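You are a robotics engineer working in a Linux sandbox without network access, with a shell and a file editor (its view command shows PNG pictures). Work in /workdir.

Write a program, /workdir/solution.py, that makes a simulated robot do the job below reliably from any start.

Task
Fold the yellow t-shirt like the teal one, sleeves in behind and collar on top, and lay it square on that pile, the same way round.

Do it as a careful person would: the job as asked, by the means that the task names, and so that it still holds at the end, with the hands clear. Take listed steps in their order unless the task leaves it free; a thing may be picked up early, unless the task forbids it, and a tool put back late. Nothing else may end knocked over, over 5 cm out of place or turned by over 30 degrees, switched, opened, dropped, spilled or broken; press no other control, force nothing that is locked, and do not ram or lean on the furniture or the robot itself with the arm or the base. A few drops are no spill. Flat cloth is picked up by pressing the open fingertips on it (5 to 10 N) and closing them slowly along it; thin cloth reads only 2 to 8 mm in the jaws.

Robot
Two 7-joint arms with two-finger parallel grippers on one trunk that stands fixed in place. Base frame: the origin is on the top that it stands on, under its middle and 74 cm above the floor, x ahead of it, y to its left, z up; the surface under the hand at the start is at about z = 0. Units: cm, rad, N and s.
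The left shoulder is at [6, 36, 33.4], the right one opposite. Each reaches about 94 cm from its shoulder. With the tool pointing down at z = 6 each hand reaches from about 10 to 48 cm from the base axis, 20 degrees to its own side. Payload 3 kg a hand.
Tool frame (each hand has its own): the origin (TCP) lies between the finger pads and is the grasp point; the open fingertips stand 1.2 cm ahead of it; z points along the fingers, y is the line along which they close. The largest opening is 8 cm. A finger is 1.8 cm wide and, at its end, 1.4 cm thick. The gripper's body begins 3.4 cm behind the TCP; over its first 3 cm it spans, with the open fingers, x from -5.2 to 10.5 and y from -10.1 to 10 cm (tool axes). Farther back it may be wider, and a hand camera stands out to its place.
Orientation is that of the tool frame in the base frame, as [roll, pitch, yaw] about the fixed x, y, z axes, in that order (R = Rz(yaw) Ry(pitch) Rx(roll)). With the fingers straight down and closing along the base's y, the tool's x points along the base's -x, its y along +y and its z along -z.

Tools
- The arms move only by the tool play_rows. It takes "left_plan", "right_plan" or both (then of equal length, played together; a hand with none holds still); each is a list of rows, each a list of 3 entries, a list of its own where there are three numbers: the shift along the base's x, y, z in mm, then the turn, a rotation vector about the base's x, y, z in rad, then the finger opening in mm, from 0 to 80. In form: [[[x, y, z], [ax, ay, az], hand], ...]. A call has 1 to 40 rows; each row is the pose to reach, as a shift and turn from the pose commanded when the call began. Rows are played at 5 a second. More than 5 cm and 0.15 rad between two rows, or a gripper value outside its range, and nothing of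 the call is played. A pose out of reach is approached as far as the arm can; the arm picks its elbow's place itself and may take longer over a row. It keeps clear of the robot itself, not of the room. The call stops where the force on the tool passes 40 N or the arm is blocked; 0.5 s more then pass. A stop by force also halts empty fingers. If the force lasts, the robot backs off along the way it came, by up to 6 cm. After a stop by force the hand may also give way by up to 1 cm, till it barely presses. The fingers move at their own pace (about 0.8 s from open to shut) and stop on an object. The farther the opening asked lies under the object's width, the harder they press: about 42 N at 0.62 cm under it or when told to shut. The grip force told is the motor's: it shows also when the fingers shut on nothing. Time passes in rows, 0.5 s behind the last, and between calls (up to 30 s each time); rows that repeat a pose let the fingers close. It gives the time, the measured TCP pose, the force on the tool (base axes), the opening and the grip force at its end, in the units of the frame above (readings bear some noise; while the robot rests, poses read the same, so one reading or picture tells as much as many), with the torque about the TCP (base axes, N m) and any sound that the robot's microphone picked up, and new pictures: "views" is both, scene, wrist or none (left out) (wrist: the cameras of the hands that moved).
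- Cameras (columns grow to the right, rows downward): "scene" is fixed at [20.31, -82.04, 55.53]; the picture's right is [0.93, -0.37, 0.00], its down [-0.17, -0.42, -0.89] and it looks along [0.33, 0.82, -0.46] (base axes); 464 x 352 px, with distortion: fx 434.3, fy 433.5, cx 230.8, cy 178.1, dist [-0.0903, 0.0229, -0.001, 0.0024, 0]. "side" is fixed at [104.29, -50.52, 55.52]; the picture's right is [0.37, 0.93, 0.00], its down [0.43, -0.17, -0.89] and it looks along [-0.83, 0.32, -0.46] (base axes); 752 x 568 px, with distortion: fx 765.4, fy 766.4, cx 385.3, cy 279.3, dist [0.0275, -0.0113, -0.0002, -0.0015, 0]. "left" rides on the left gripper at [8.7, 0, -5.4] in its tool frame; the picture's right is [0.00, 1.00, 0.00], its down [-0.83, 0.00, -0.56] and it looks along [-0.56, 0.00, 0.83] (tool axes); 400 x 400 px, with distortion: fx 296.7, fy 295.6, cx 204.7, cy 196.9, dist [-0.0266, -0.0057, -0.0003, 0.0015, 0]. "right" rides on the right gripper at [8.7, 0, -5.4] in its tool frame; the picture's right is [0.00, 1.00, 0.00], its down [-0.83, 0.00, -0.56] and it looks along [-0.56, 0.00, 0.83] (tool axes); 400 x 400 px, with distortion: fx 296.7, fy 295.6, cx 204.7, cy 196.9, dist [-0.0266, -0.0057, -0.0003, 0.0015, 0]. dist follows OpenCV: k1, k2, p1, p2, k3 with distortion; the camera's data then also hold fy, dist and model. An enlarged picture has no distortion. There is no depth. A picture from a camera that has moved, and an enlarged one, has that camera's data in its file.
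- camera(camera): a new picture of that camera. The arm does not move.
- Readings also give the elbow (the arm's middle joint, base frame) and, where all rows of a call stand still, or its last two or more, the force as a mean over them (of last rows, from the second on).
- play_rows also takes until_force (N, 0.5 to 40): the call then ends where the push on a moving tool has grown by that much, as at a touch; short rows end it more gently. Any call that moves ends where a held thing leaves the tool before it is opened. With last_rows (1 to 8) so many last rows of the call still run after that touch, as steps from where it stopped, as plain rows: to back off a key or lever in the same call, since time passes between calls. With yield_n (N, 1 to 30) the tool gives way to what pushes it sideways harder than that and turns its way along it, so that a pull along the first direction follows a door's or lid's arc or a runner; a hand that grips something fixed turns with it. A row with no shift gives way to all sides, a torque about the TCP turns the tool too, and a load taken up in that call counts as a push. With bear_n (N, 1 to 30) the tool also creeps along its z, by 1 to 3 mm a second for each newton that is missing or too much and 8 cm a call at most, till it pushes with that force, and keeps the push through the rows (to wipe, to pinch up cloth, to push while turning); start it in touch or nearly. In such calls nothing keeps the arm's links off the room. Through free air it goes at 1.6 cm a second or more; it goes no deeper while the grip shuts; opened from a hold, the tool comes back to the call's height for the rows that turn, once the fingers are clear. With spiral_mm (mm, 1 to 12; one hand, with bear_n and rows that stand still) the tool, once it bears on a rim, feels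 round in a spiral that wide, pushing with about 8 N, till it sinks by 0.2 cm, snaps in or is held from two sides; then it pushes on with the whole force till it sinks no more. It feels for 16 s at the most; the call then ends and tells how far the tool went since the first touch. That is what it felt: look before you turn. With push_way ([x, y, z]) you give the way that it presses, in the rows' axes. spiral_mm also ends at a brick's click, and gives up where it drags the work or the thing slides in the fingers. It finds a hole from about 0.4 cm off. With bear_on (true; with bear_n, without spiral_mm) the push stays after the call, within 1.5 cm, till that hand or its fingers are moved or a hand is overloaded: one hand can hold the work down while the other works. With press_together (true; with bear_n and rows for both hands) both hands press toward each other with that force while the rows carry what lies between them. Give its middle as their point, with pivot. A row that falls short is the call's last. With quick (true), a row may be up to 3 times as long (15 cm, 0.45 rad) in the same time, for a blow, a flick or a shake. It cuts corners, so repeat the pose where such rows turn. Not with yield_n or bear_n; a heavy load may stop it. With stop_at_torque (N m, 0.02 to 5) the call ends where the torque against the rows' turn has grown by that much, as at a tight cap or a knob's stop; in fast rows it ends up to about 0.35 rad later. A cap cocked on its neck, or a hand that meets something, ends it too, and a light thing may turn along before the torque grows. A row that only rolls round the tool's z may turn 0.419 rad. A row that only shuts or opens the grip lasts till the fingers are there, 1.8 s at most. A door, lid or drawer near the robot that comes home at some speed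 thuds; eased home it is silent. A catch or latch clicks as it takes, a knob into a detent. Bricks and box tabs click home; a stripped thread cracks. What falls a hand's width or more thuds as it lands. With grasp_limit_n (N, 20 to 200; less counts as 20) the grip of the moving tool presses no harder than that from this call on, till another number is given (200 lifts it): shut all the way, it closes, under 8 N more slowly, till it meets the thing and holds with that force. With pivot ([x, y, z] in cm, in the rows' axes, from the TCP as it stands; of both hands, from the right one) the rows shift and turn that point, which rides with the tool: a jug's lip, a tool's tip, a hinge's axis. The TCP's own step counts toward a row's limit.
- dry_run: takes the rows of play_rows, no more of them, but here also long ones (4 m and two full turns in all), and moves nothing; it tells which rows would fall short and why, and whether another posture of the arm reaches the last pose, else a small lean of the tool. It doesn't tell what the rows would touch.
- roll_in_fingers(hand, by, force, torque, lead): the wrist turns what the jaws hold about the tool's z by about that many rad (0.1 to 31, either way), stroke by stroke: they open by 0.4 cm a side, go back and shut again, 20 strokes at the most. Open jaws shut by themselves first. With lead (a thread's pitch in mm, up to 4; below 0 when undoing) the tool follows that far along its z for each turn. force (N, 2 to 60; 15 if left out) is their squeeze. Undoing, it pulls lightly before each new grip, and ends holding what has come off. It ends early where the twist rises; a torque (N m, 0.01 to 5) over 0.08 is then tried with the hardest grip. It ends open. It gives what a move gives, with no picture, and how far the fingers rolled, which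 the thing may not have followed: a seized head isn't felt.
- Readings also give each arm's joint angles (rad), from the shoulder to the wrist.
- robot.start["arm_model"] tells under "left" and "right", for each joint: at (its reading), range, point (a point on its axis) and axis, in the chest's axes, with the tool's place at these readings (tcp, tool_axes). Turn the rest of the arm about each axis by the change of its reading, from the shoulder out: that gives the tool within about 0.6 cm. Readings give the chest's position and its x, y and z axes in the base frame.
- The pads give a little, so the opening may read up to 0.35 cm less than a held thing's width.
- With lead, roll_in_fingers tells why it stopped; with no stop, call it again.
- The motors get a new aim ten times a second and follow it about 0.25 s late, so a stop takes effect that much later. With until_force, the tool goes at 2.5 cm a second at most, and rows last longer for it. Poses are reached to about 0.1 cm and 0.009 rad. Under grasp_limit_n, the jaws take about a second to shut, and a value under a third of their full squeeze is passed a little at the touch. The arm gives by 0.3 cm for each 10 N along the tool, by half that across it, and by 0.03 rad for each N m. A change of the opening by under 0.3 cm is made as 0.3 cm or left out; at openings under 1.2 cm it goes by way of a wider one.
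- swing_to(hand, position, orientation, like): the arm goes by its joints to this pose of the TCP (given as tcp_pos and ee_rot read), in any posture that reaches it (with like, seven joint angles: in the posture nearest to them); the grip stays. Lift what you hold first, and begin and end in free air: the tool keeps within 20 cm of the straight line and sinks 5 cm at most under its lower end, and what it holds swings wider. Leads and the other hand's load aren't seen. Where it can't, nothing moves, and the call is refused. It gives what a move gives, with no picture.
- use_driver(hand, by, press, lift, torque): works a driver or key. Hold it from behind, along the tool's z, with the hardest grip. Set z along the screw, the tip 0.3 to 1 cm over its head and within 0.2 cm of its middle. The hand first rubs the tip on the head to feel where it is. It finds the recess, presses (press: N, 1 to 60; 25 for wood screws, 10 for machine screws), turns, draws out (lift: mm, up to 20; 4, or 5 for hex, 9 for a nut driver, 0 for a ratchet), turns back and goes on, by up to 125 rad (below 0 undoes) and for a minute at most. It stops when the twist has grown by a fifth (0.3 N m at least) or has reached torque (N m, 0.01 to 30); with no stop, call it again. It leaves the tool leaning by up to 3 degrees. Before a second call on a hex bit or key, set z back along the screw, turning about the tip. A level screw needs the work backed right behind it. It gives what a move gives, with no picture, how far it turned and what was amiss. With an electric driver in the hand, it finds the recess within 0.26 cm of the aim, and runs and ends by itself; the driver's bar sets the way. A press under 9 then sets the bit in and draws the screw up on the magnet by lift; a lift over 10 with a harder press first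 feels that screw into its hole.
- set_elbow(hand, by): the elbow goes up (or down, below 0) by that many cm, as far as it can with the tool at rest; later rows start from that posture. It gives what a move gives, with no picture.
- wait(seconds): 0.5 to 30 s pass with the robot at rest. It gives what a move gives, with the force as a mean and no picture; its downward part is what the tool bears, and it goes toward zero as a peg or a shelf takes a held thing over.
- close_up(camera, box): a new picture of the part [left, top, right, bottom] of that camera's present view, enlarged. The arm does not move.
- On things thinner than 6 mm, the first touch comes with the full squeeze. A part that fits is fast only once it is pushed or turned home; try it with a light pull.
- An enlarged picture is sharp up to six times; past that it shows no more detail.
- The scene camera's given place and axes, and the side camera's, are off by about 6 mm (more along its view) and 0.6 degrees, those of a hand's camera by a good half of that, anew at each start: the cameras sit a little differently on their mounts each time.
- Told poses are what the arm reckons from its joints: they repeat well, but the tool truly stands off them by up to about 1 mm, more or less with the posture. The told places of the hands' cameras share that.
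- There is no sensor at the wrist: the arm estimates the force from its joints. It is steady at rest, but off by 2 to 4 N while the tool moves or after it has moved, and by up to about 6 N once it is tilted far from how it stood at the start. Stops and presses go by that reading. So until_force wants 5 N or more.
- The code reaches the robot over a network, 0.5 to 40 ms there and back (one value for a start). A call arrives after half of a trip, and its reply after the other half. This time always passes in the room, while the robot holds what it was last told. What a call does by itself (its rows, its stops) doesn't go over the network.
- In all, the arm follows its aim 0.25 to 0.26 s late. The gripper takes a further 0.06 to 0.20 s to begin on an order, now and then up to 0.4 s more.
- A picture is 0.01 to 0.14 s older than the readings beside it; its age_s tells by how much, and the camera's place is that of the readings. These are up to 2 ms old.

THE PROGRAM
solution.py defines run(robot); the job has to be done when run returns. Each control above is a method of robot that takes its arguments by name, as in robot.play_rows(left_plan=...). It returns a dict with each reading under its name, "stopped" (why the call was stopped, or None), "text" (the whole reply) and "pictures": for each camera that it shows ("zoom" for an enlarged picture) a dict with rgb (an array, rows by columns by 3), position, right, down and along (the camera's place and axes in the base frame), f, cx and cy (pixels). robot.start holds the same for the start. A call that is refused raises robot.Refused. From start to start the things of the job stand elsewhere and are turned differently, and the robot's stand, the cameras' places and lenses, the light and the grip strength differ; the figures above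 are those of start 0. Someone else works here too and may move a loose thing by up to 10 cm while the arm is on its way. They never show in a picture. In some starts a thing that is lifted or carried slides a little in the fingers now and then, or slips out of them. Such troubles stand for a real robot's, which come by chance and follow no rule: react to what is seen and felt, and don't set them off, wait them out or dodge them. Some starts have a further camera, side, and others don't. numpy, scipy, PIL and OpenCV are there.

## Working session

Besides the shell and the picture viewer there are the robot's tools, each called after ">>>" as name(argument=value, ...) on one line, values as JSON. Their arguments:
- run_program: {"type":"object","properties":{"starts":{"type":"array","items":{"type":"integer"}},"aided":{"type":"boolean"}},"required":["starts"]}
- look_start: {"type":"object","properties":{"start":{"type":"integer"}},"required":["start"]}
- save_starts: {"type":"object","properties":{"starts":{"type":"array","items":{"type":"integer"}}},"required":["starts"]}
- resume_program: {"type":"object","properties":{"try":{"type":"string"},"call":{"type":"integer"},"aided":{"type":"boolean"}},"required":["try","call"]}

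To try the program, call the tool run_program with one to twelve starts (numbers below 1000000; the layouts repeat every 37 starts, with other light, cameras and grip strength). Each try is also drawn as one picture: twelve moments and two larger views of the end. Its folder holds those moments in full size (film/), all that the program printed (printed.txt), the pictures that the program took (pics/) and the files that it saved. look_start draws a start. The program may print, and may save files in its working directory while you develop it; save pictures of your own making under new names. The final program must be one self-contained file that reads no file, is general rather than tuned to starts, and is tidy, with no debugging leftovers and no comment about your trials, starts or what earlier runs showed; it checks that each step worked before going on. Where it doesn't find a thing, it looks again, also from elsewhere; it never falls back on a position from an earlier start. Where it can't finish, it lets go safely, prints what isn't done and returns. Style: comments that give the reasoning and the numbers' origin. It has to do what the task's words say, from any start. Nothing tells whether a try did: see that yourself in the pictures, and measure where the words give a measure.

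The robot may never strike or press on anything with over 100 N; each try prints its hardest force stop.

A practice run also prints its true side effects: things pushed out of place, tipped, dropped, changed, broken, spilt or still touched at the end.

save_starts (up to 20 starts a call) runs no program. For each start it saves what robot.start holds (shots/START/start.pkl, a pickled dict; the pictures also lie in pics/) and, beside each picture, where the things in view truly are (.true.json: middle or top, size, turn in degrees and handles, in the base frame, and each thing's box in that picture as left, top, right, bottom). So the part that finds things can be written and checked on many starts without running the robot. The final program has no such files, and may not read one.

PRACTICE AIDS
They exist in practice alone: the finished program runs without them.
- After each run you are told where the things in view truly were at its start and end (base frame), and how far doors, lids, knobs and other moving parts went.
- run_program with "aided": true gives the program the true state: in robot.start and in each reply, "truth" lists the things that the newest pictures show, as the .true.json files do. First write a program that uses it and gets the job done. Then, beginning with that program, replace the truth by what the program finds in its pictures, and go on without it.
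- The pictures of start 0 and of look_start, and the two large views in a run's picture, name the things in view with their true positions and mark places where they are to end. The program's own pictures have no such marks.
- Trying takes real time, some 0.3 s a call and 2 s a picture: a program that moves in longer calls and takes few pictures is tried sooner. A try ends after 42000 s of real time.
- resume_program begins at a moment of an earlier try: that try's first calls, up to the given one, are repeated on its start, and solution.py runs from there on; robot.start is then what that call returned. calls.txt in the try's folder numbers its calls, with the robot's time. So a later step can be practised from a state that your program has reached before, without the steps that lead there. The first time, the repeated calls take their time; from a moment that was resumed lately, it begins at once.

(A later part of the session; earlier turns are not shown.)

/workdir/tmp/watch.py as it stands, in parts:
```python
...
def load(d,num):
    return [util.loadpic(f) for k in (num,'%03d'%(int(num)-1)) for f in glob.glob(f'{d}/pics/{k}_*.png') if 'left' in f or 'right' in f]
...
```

View /workdir/tmp/a.png

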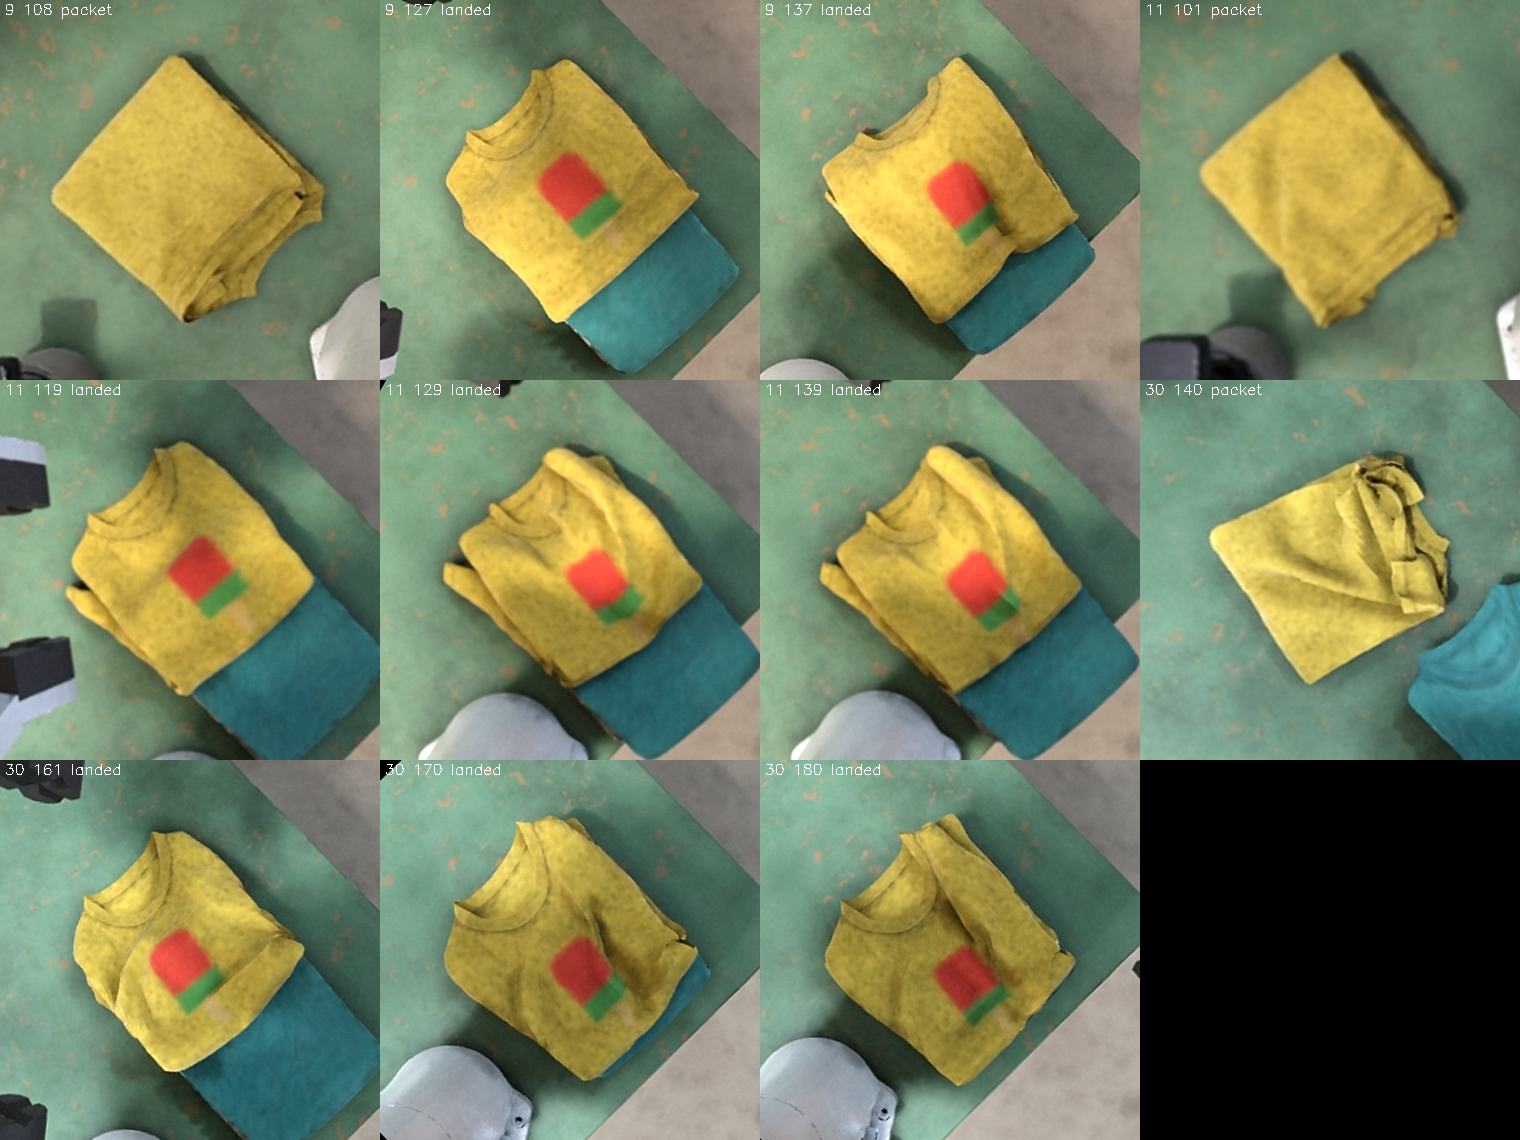

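View /workdir/runs/019_start30/film.png

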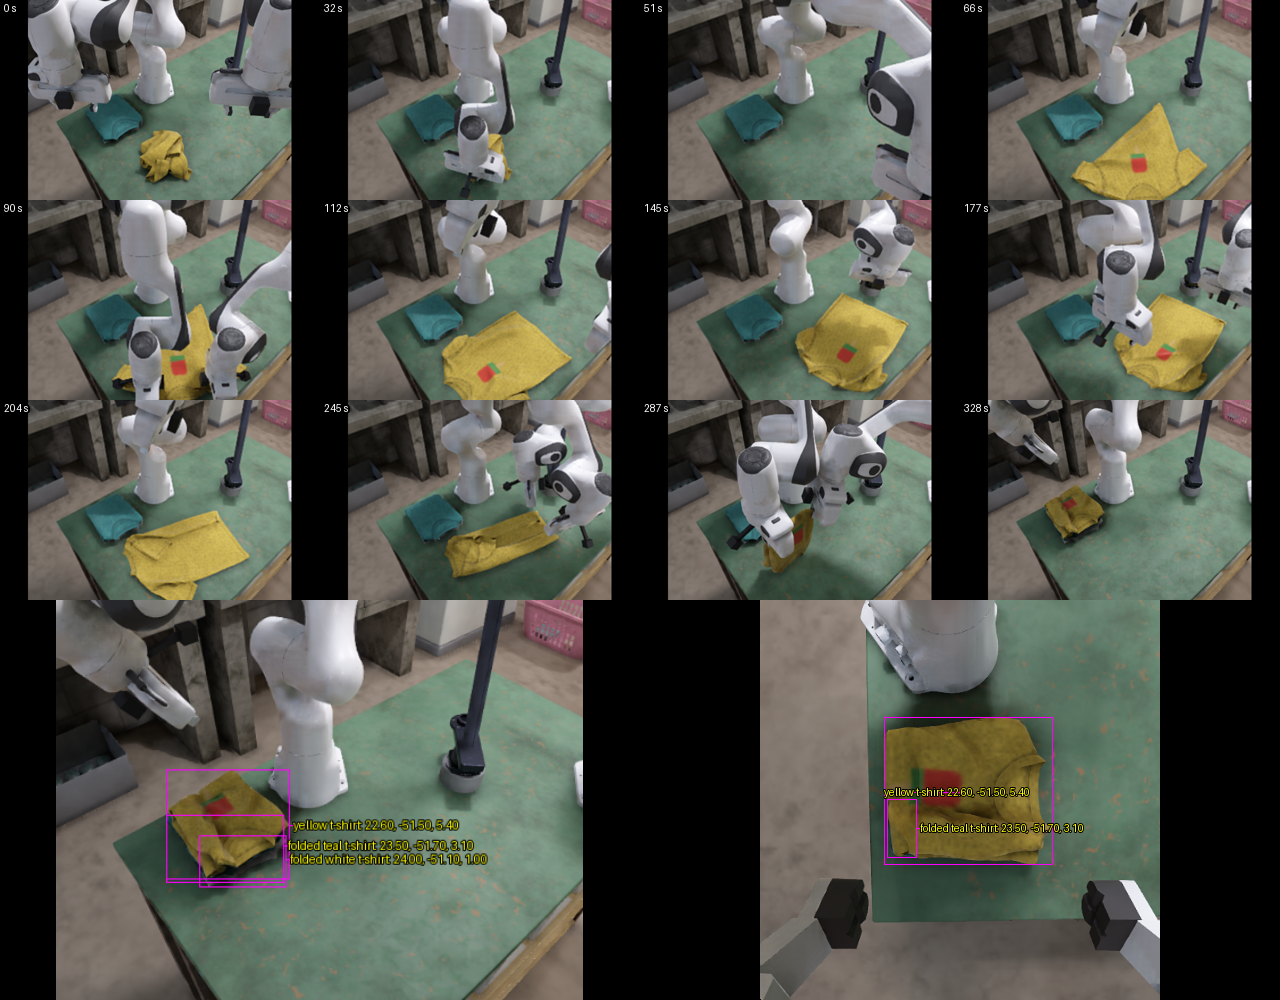

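```bash
cd /workdir; for s in 9 11 30; do echo == $s; awk '/^TRANSFER/{f=1} f' runs/019_start$s/log.txt | grep -E '^m[0-9]|TRANSFER|SLIDE|TEAL|SETBACK|\|' | sed -E 's/ q\[[^]]*\]//g' | cut -c1-250 | head -42; done
```

```text
== 9
TRANSFER 9
m70 t=220.9 real=6145 rows=15 l:[43.0, -28.0, 24.6, -0.8, 0.2, -0.3] F[-1.0, -0.7, -1.2] w0.59 e1 r:[55.6, -40.8, 24.5, 2.4, 0.0, 0.0] F[-1.2, 0.6, 0.3] w0.63 e0  
HANG TEAL [32.4, -50.9, 3.1] -46.0
m71 t=224.7 real=6330 rows=14 l:[26.4, -44.7, 7.0, -0.8, 0.1, -0.3] F[0.7, -0.4, 1.6] w0.59 e3 r:[38.9, -57.5, 7.0, 2.4, 0.0, -0.0] F[0.6, 1.8, 1.5] w0.66 e3  
m72 t=228.1 real=6405 rows=4 l:[25.5, -41.2, 18.2, -0.8, 0.1, -0.3] F[0.1, -1.1, -1.3] w7.99 e15 r:[38.8, -57.6, 19.0, 2.4, -0.0, -0.0] F[1.1, -1.1, 0.0] w7.95 e4  
m73 t=232.0 real=6417 rows=swing l:[36.5, 45.5, 42.1, -0.5, 0.0, -0.0] F[0.1, -0.3, -0.2] w7.99 e0  
m74 t=234.9 real=6424 rows=swing r:[39.7, -40.8, 36.7, 1.4, -0.1, -0.6] F[1.2, -0.2, -0.4] w7.95 e6  
LOOK landed TEAL [31.5, -51.8, 3.1] -47.0
m75 t=237.7 real=6431 rows=swing r:[33.5, -51.9, 22.1, -0.8, -0.2, 0.2] F[1.6, -0.7, 0.4] w7.95 e0  
m76 t=239.2 real=6436 rows=2 r:[34.0, -53.8, 14.5, -0.8, -0.2, 0.2] F[0.2, 0.0, 0.3] w3.8 e0  
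m77 t=240.8 real=6456 rows=5 r:[32.7, -52.2, 6.5, -0.8, -0.2, 0.2] F[0.6, 0.1, 1.4] w3.8 e1  
m78 t=243.3 real=6535 rows=4 r:[32.7, -52.2, 6.0, -0.8, -0.2, 0.2] F[2.5, 0.7, 6.6] w0.43 e1 {'bear_n': 7, 'push_way': [0, 0, -1]} 
SLIDE 1 -1.0
m79 t=245.4 real=6643 rows=8 r:[26.3, -58.0, 6.4, -0.8, -0.2, 0.2] F[2.4, 0.4, 0.4] w0.43 e0  
m80 t=247.1 real=6682 rows=4 r:[28.3, -60.1, 18.1, -0.8, -0.2, 0.2] F[0.7, -0.3, -1.4] w7.99 e2  
m81 t=249.0 real=6687 rows=swing r:[36.0, -53.7, 36.7, -0.6, -0.5, 0.3] F[1.6, -0.5, 0.2] w7.99 e0  
LOOK landed TEAL [27.9, -55.1, 3.1] -49.0
== 11
TRANSFER 13
m65 t=214.3 real=6017 rows=14 l:[38.7, -18.4, 24.6, -0.8, 0.2, -0.2] F[1.7, -2.3, -0.7] w0.61 e11 r:[51.2, -31.0, 24.6, 2.4, 0.0, -0.0] F[-2.8, 3.7, 0.1] w0.54 e1  
HANG TEAL [25.7, -44.3, 3.1] -46.0
m66 t=218.3 real=6163 rows=16 l:[22.4, -35.6, 7.2, -0.8, 0.0, -0.0] F[4.6, -0.6, 2.6] w0.61 e11 r:[34.8, -48.0, 6.9, 2.4, -0.2, 0.2] F[-0.5, 1.6, 0.6] w0.53 e2  
m67 t=219.6 real=6207 rows=2 l:[22.2, -35.6, 7.0, -0.8, -0.0, -0.0] F[1.0, -0.3, 0.4] w3.22 ERR4.2 e11 r:[34.8, -48.1, 6.8, 2.4, -0.2, 0.2] F[-0.5, 1.3, -0.9] w3.23 ERR4.0 e2  stopped in row 2 (left hand): the arm was blocked (arm near the other arm)
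     | left hand out of reach, approached as far as the arm can: row 2 (row 2: the arm would meet the other arm; short by 3.5 cm and 0.0 rad)
m68 t=224.5 real=6373 rows=swing l:[36.6, 45.5, 42.1, -0.5, -0.0, -0.0] F[1.8, 0.3, -0.8] w3.22 e0  
m69 t=227.9 real=6423 rows=swing r:[34.2, -31.2, 36.6, 1.7, 0.1, -0.6] F[-0.2, 1.7, 0.6] w3.23 e8  
LOOK landed TEAL [25.6, -44.5, 3.1] -46.0
m70 t=231.1 real=6431 rows=swing r:[32.0, -43.9, 20.7, -0.8, -0.5, 0.1] F[-0.1, 1.7, -0.7] w3.23 e0  
m71 t=232.1 real=6434 rows=2 r:[32.2, -42.9, 13.6, -0.8, -0.5, 0.1] F[-0.4, -1.8, 0.2] w3.82 e0  
m72 t=233.6 real=6457 rows=5 r:[28.3, -41.8, 6.8, -0.8, -0.5, 0.1] F[1.4, -1.1, 7.9] w3.82 e0  
m73 t=236.3 real=6540 rows=4 r:[27.9, -41.7, 6.4, -0.8, -0.5, 0.1] F[-0.4, 1.1, 5.4] w0.19 e0 {'bear_n': 7, 'push_way': [0, 0, -1]} 
SLIDE 1 -1.0
m74 t=238.9 real=6665 rows=10 r:[19.9, -51.5, 6.4, -0.8, -0.3, 0.4] F[0.7, 1.8, 0.0] w0.19 e0  
m75 t=240.6 real=6708 rows=4 r:[23.7, -55.8, 17.0, -0.8, -0.3, 0.4] F[1.0, -0.1, -1.0] w7.98 e2  
m76 t=242.2 real=6715 rows=swing r:[29.3, -46.6, 36.6, -0.5, -0.5, 0.3] F[-0.8, -0.4, -1.0] w7.98 e0  
LOOK landed TEAL [19.8, -50.9, 3.1] -49.0
m77 t=244.0 real=6721 rows=swing r:[24.6, -52.5, 20.6, -0.9, -0.4, 0.3] F[-0.3, 0.1, -0.8] w7.98 e0  
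m78 t=245.4 real=6726 rows=2 r:[23.8, -53.2, 13.6, -0.9, -0.4, 0.3] F[0.3, 0.1, -2.1] w3.79 e0  
m79 t=247.0 real=6746 rows=5 r:[20.8, -50.3, 6.5, -0.9, -0.4, 0.3] F[-0.2, 0.1, 0.2] w3.79 e0  
m80 t=249.1 real=6800 rows=4 r:[20.8, -50.3, 6.1, -0.9, -0.4, 0.4] F[-0.1, 0.4, 6.0] w0.27 e0 {'bear_n': 7, 'push_way': [0, 0, -1]} 
SLIDE 1 -1.0
m81 t=250.4 real=6833 rows=4 r:[19.7, -51.5, 6.4, -0.8, -0.3, 0.4] F[0.6, 2.1, -0.2] w0.27 e0  
m82 t=252.2 real=6907 rows=4 r:[23.4, -55.8, 17.0, -0.8, -0.3, 0.4] F[0.6, -0.3, -1.0] w8.0 e1  
m83 t=253.8 real=6915 rows=swing r:[29.3, -46.7, 36.7, -0.5, -0.5, 0.3] F[0.5, -0.3, -0.7] w8.0 e0  
LOOK landed TEAL [19.4, -51.4, 3.1] -49.0
== 30
TRANSFER 13
m88 t=286.7 real=6664 rows=17 l:[37.2, -25.7, 23.0, -1.3, 0.1, -0.3] F[1.7, -0.9, -0.4] w0.47 e4 r:[49.0, -38.3, 23.1, 2.3, 0.0, -0.0] F[0.5, 4.4, 1.1] w0.61 e1  
HANG TEAL [24.3, -51.0, 3.1] -47.0
m89 t=291.1 real=6794 rows=11 l:[25.5, -37.4, 11.0, -1.3, 0.0, -0.1] F[2.6, -0.5, 0.9] w0.47 ERR1.0 e16 r:[37.1, -50.4, 10.8, 2.3, -0.5, 0.2] F[1.5, 1.7, 1.4] w0.61 e2  
     | left hand out of reach, approached as far as the arm can: row 11 (row 11: the arm would meet the other arm; short by 1.0 cm and 0.052 rad)
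m90 t=291.8 real=6814 rows=1 l:[25.6, -37.4, 11.0, -1.3, 0.0, -0.1] F[2.3, -0.8, 0.5] w0.47 ERR2.6 e16 r:[36.2, -51.4, 9.8, 2.3, -0.4, 0.2] F[0.6, 2.3, 1.2] w0.61 e2  
     | left hand out of reach, approached as far as the arm can: row 1 (row 1: the arm would meet the other arm; short by 2.6 cm and 0.052 rad)
m91 t=292.8 real=6852 rows=1 l:[25.6, -37.4, 11.0, -1.3, 0.0, -0.1] F[1.9, -1.3, 0.7] w0.47 ERR4.1 e16 r:[35.2, -52.2, 8.8, 2.3, -0.3, 0.2] F[2.2, 2.1, -0.1] w0.61 e1  
     | left hand out of reach, approached as far as the arm can: row 1 (row 1: the arm would meet the other arm; short by 4.2 cm and 0.052 rad)
SETBACK an arm fell short
m92 t=295.0 real=6936 rows=3 l:[25.5, -37.0, 15.4, -1.3, 0.0, -0.1] F[1.5, -2.6, -0.6] w7.97 ERR3.6 e20 r:[37.8, -53.8, 16.1, 2.3, -0.3, 0.2] F[2.6, 0.9, 0.3] w7.97 e0  
     | left hand out of reach, approached as far as the arm can: row 3 (row 3: the arm would meet the other arm; short by 3.6 cm and 0.0 rad)
m93 t=299.3 real=6948 rows=swing l:[36.5, 45.4, 42.0, -0.5, -0.0, 0.0] F[1.7, -1.6, -0.5] w7.97 e0  
m94 t=302.3 real=6956 rows=swing r:[33.5, -37.6, 36.7, 1.5, -0.1, -0.6] F[2.0, 1.7, -0.2] w7.97 e7  
LOOK landed TEAL [24.3, -51.0, 3.1] -47.0
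m95 t=305.1 real=6968 rows=swing r:[28.5, -47.1, 20.6, -0.8, -0.3, 0.4] F[2.1, 1.0, 2.2] w7.97 e1  
m96 t=306.1 real=6972 rows=2 r:[29.9, -51.3, 13.6, -0.8, -0.3, 0.4] F[2.6, 0.9, 1.2] w3.82 e0  
m97 t=307.7 real=7007 rows=5 r:[27.1, -47.9, 6.6, -0.8, -0.3, 0.4] F[3.1, 2.3, 3.0] w3.82 e1  
m98 t=309.6 real=7071 rows=4 r:[27.2, -48.1, 6.4, -0.8, -0.3, 0.4] F[1.7, 2.3, 5.0] w0.31 e1 {'bear_n': 7, 'push_way': [0, 0, -1]} 
SLIDE 1 -1.0
m99 t=312.4 real=7166 rows=11 r:[17.3, -57.7, 6.6, -0.8, -0.2, 0.4] F[3.0, 2.0, 2.5] w0.31 e1  
m100 t=314.1 real=7213 rows=4 r:[20.0, -62.8, 17.1, -0.8, -0.2, 0.4] F[2.0, 0.7, 2.0] w7.99 e2  
m101 t=315.8 real=7218 rows=swing r:[26.7, -53.9, 36.6, -0.8, -0.4, 0.4] F[1.7, 0.5, 2.2] w7.99 e0  
LOOK landed TEAL [23.5, -51.7, 3.1] -46.0
m102 t=317.5 real=7226 rows=swing r:[22.5, -58.6, 20.6, -0.7, -0.4, 0.3] F[3.1, 1.7, 0.6] w7.99 e1  
m103 t=319.1 real=7232 rows=2 r:[21.4, -59.6, 13.6, -0.7, -0.4, 0.3] F[2.7, 2.2, 2.8] w3.82 e0  
m104 t=320.6 real=7275 rows=5 r:[18.2, -56.9, 6.5, -0.7, -0.4, 0.3] F[3.4, 1.0, 1.6] w3.82 e1  
m105 t=323.4 real=7369 rows=4 r:[18.2, -56.8, 6.1, -0.7, -0.4, 0.3] F[2.3, 1.0, 5.0] w0.29 e1 {'bear_n': 7, 'push_way': [0, 0, -1]} 
SLIDE 1 -1.0
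m106 t=324.9 real=7415 rows=5 r:[16.3, -58.8, 6.5, -0.8, -0.2, 0.4] F[3.4, 1.7, 3.2] w0.27 e0  
m107 t=326.7 real=7453 rows=4 r:[18.7, -64.0, 17.1, -0.8, -0.2, 0.5] F[3.2, 2.4, 1.0] w7.99 e0  
m108 t=328.3 real=7459 rows=swing r:[26.7, -53.8, 36.6, -0.8, -0.4, 0.4] F[1.6, 0.8, -0.8] w7.99 e0  
LOOK landed TEAL [23.5, -51.7, 3.1] -46.0
```

```bash
cd /workdir; cat dev/x8.py; ls runs | grep 017; for d in runs/017*; do echo == $d; sed -E 's/ q\[[^]]*\]//g' $d/log.txt | cut -c1-220 | tail -14; done | head -90; python - <<'E'
import pickle
L=pickle.load(open('/workdir/tmp/layouts.pkl','rb'))
print(type(L), L[0] if not isinstance(L,dict) else list(L.items())[0])
E
```

```text
def push(job, by, leans, xs=(0, 2)):
    room = job.room; hand = pile_hand(room); way = np.sign(by); edge = -way * PILE_HALF[0]
    plans = []
    for x in xs:
        for t, r in leans:
            z = 2.2 + 4 * abs(r)
            track = np.c_[room.pile([(x, y, z) for y in (edge - 3.5 * way, edge + by - 0.9 * way, edge + by - 3 * way)]), [room.pile.angle] * 3]
            plans.append(Plan(room, {hand: track}, [hand], 0.1 * x, (x, t, r), (0,), 0, [(t, r)]))
    plan, hover, stops = job.approach(plans, 80)
    LOG('PUSH', by, plan.note)
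    stops = [{hand: changed(s[hand], grip=80)} for s in stops]
    job.arms.move(hover, dict(stops[0], speed=12), views='wrist')
    job.arms.move(dict(stops[1], speed=7), views='wrist')
    job.arms.move(stops[2], {hand: shifted(stops[2][hand], [0, 0, 10])})
    expect = room.pile([0, by])
    flaw, pile = find_pile(job.watch(hand, expect, 46), expect)
    LOG.truth(LOG.last, 'WATCH pile')
    LOG('pile', flaw, 'moved', room.pile.local(pile.origin), 'turned', np.degrees(wrap(pile.angle - room.pile.angle)))
    room.pile = pile


def run(robot):
    try:
        job = Job(robot); job.survey(); a = job.arms
        if START in (2, 13):
            job.swing({'left': np.array([29, 5.9, 18, -2.3, -0.2, -0.2, 0]), 'right': np.array([11.6, -14.6, 17.8, 0.9, -0.2, -0.2, 0]) + (START == 13) * np.array([3, 0, 0, 0, 0.2, 0.2, 0])})
            l0, r0 = np.array([23.7, -1.3, 15, -2.3, -0.2, -0.2, 0]), np.array([13.7, -13, 15, 0.9, 0, 0, 0])
            if START == 13: l0[4:6] = 0
            for d in range(0, 36, 5):
                a.move({'left': shifted(l0, d * unit(-0.7)), 'right': shifted(r0, d * unit(-0.7))})
            return
        hand = pile_hand(job.room)
        job.swing({OTHER[hand]: PARKED[OTHER[hand]][0]})
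        flaw, job.room.pile = find_pile(job.watch(hand, job.room.pile.origin, 46), job.room.pile.origin)
        LOG.truth(LOG.last, 'WATCH pile')
        by = 9 if START in (35, 12) else 11
        push(job, by, [(0, 0)] if START % 2 == 0 else [(0, 0), (0, -0.15), (0, -0.3)])
        push(job, -by, [(-0.5, 0)], (0,))
    except Exception:
        import traceback
        LOG('FAILED', traceback.format_exc()[-900:])
017_start0
017_start12
017_start13
017_start14
017_start18
017_start19
017_start2
017_start35
== runs/017_start0
   dry right stop 0 of 4 [17.7, -59.5, 15.2, 0.8, 0.0, 0.0] ["the arm would meet the robot's body; short by 3.7 cm and 0.0 rad"]
   dry right stop 0 of 4 [17.7, -59.5, 15.2, 0.8, 0.0, 0.0] ["the arm would meet the robot's body; short by 3.7 cm and 0.0 rad"]
   dry right stop 0 of 4 [17.7, -59.5, 15.2, 0.8, 0.0, 0.0] ["the arm would meet the robot's body; short by 3.7 cm and 0.0 rad"]
FAILED Traceback (most recent call last):
  File "solution.py", line 1192, in run
    push(job, by, [(0, 0)] if START % 2 == 0 else [(0, 0), (0, -0.15), (0, -0.3)])
    ~~~~^^^^^^^^^^^^^^^^^^^^^^^^^^^^^^^^^^^^^^^^^^^^^^^^^^^^^^^^^^^^^^^^^^^^^^^^^^
  File "solution.py", line 1164, in push
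    plan, hover, stops = job.approach(plans, 80)
                         ~~~~~~~~~~~~^^^^^^^^^^^
  File "solution.py", line 844, in approach
    raise NoWay('the arms have no way for the next step')
<run_path>.NoWay: the arms have no way for the next step

== runs/017_start12
   clash ['right'] stop 2
   clash ['right'] stop 2
   clash ['right'] stop 2
FAILED Traceback (most recent call last):
  File "solution.py", line 1193, in run
    push(job, -by, [(-0.5, 0)], (0,))
    ~~~~^^^^^^^^^^^^^^^^^^^^^^^^^^^^^
  File "solution.py", line 1164, in push
    plan, hover, stops = job.approach(plans, 80)
                         ~~~~~~~~~~~~^^^^^^^^^^^
  File "solution.py", line 844, in approach
    raise NoWay('the arms have no way for the next step')
<run_path>.NoWay: the arms have no way for the next step

== runs/017_start13
m11 t=25.0 real=52 rows=1 l:[31.4, -7.7, 15.0, -2.3, 0.0, -0.0] F[0.2, -1.3, -2.2] w0.0 e2 r:[17.0, -14.3, 18.2, 0.8, -0.0, -0.0] F[0.4, 0.1, 0.9] w0.0 ERR3.7 e44  
     | right hand out of reach, approached as far as the arm can: row 1 (row 1: joint 2, 4 at its end (1 is at the shoulder); short by 3.7 cm and 0.017 rad)
m12 t=26.1 real=55 rows=1 l:[33.3, -9.4, 15.0, -2.3, 0.0, -0.0] F[1.5, -2.0, -1.2] w0.0 e4 r:[17.8, -14.8, 18.1, 0.8, -0.0, -0.0] F[1.3, 1.3, 1.3] w0.0 ERR3.3 e44  
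     | right hand out of reach, approached as far as the arm can: row 1 (row 1: joint 2, 4 at its end (1 is at the shoulder); short by 3.3 cm and 0.017 rad)
m13 t=26.8 real=57 rows=1 l:[35.2, -10.9, 15.0, -2.3, -0.0, -0.0] F[1.1, -3.1, -0.3] w0.0 e4 r:[18.7, -15.4, 18.0, 0.8, -0.0, -0.0] F[-0.3, 1.2, 0.6] w0.0 ERR3.2 e44  
     | right hand out of reach, approached as far as the arm can: row 1 (row 1: joint 2, 4 at its end (1 is at the shoulder); short by 3.2 cm and 0.017 rad)
m14 t=29.9 real=64 rows=1 l:[37.0, -12.6, 15.1, -2.3, 0.0, 0.0] F[-0.6, 0.2, -3.1] w0.0 e37 r:[19.5, -16.0, 17.9, 0.8, -0.0, -0.0] F[0.3, 2.1, 0.1] w0.0 ERR3.1 e44  
     | right hand out of reach, approached as far as the arm can: row 1 (row 1: joint 2, 4 at its end (1 is at the shoulder); short by 3.1 cm and 0.017 rad)
m15 t=30.6 real=67 rows=1 l:[39.0, -14.2, 15.0, -2.3, 0.0, 0.0] F[-1.3, -2.2, -3.8] w0.0 e34 r:[21.1, -17.2, 17.8, 0.9, -0.0, -0.0] F[-1.4, 0.9, 2.1] w0.0 ERR2.1 e44  
     | right hand out of reach, approached as far as the arm can: row 1 (row 1: joint 2, 4 at its end (1 is at the shoulder); short by 2.1 cm and 0.017 rad)
m16 t=31.9 real=70 rows=4 l:[44.7, -19.0, 15.0, -2.3, -0.0, 0.0] F[-0.6, -1.1, -2.9] w0.0 e28 r:[29.6, -25.4, 16.5, 0.9, -0.0, -0.0] F[0.0, 1.2, 1.4] w0.0 ERR2.6 e42  
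     | right hand out of reach, approached as far as the arm can: row 4 (row 4: the arm would meet the robot's body; short by 2.6 cm and 0.0 rad)
m17 t=33.5 real=73 rows=2 l:[46.6, -20.7, 15.0, -2.3, 0.0, 0.0] F[1.0, -0.8, -0.4] w0.0 e26 r:[32.2, -27.7, 16.2, 0.9, -0.0, -0.0] F[0.1, 1.2, 1.3] w0.0 ERR3.2 e31  
     | right hand out of reach, approached as far as the arm can: row 2 (row 2: the arm would meet the other arm; short by 3.2 cm and 0.017 rad)
== runs/017_start14
   dry right stop 0 of 4 [19.1, -59.7, 11.2, 0.8, 0.0, 0.0] ["the arm would meet the robot's body; short by 3.0 cm and 0.0 rad"]
   dry right stop 1 of 4 [20.6, -61.0, 6.7, 0.8, 0.0, 0.0] ['joint 4 at its end (1 is at the shoulder); short by 0.6 cm and 0.0 rad']
   dry right stop 0 of 4 [19.1, -59.7, 11.2, 0.8, 0.0, 0.0] ["the arm would meet the robot's body; short by 3.0 cm and 0.0 rad"]
FAILED Traceback (most recent call last):
  File "solution.py", line 1192, in run
    push(job, by, [(0, 0)] if START % 2 == 0 else [(0, 0), (0, -0.15), (0, -0.3)])
    ~~~~^^^^^^^^^^^^^^^^^^^^^^^^^^^^^^^^^^^^^^^^^^^^^^^^^^^^^^^^^^^^^^^^^^^^^^^^^^
  File "solution.py", line 1164, in push
    plan, hover, stops = job.approach(plans, 80)
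                         ~~~~~~~~~~~~^^^^^^^^^^^
  File "solution.py", line 844, in approach
    raise NoWay('the arms have no way for the next step')
<run_path>.NoWay: the arms have no way for the next step

== runs/017_start18
   swing refused right [16.9, -56.8, 19.2, 0.8, 0.0, 0.0] it found no way there; nothing moved
   swing refused right [16.9, -56.8, 19.2, 0.8, 0.0, 0.0] it found no way there; nothing moved
   swing refused right [16.9, -56.8, 19.2, 0.8, 0.0, 0.0] it found no way there; nothing moved
FAILED Traceback (most recent call last):
  File "solution.py", line 1192, in run
    push(job, by, [(0, 0)] if START % 2 == 0 else [(0, 0), (0, -0.15), (0, -0.3)])
    ~~~~^^^^^^^^^^^^^^^^^^^^^^^^^^^^^^^^^^^^^^^^^^^^^^^^^^^^^^^^^^^^^^^^^^^^^^^^^^
  File "solution.py", line 1164, in push
    plan, hover, stops = job.approach(plans, 80)
                         ~~~~~~~~~~~~^^^^^^^^^^^
  File "solution.py", line 844, in approach
    raise NoWay('the arms have no way for the next step')
<run_path>.NoWay: the arms have no way for the next step

== runs/017_start19
   clash ['right'] stop 2
   clash ['right'] stop 2
   clash ['right'] stop 2
FAILED Traceback (most recent call last):
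  File "solution.py", line 1193, in run
    push(job, -by, [(-0.5, 0)], (0,))
    ~~~~^^^^^^^^^^^^^^^^^^^^^^^^^^^^^
  File "solution.py", line 1164, in push
    plan, hover, stops = job.approach(plans, 80)
                         ~~~~~~~~~~~~^^^^^^^^^^^
  File "solution.py", line 844, in approach
    raise NoWay('the arms have no way for the next step')
<run_path>.NoWay: the arms have no way for the next step

<class 'dict'> (0, {'ways': array([[ 0.70710678,  0.70710678],
       [-0.70710678,  0.70710678],
       [-0.70710678, -0.70710678],
       [ 0.70710678, -0.70710678]]), 'edges': array([40., 39., 29., 77.]), 'pile': [27.4, -47.6], 'collar': np.float64(0.7504915783575618), 'heap': {'name': 'yellow t-shirt', 'centre': [46.7, -24.5, 2.8], 'corners': [[51.3, -34.8, 1.1], [59.2, -22.5, 0.7], [41.9, -15.8, 3.8], [34.9, -22.6, 1.3]], 'top_z': 7.3, 'own_corners': [[40.4, -26.3, 0.2], [47.5, -32.2, 0.2], [51.5, -32.9, 0.1], [38.7, -19.8, 0.1]], 'lies_open': 0.21, 'neck': [56.3, -21.0, 0.2], 'box': [-4, -11, 96, 157]}})
```

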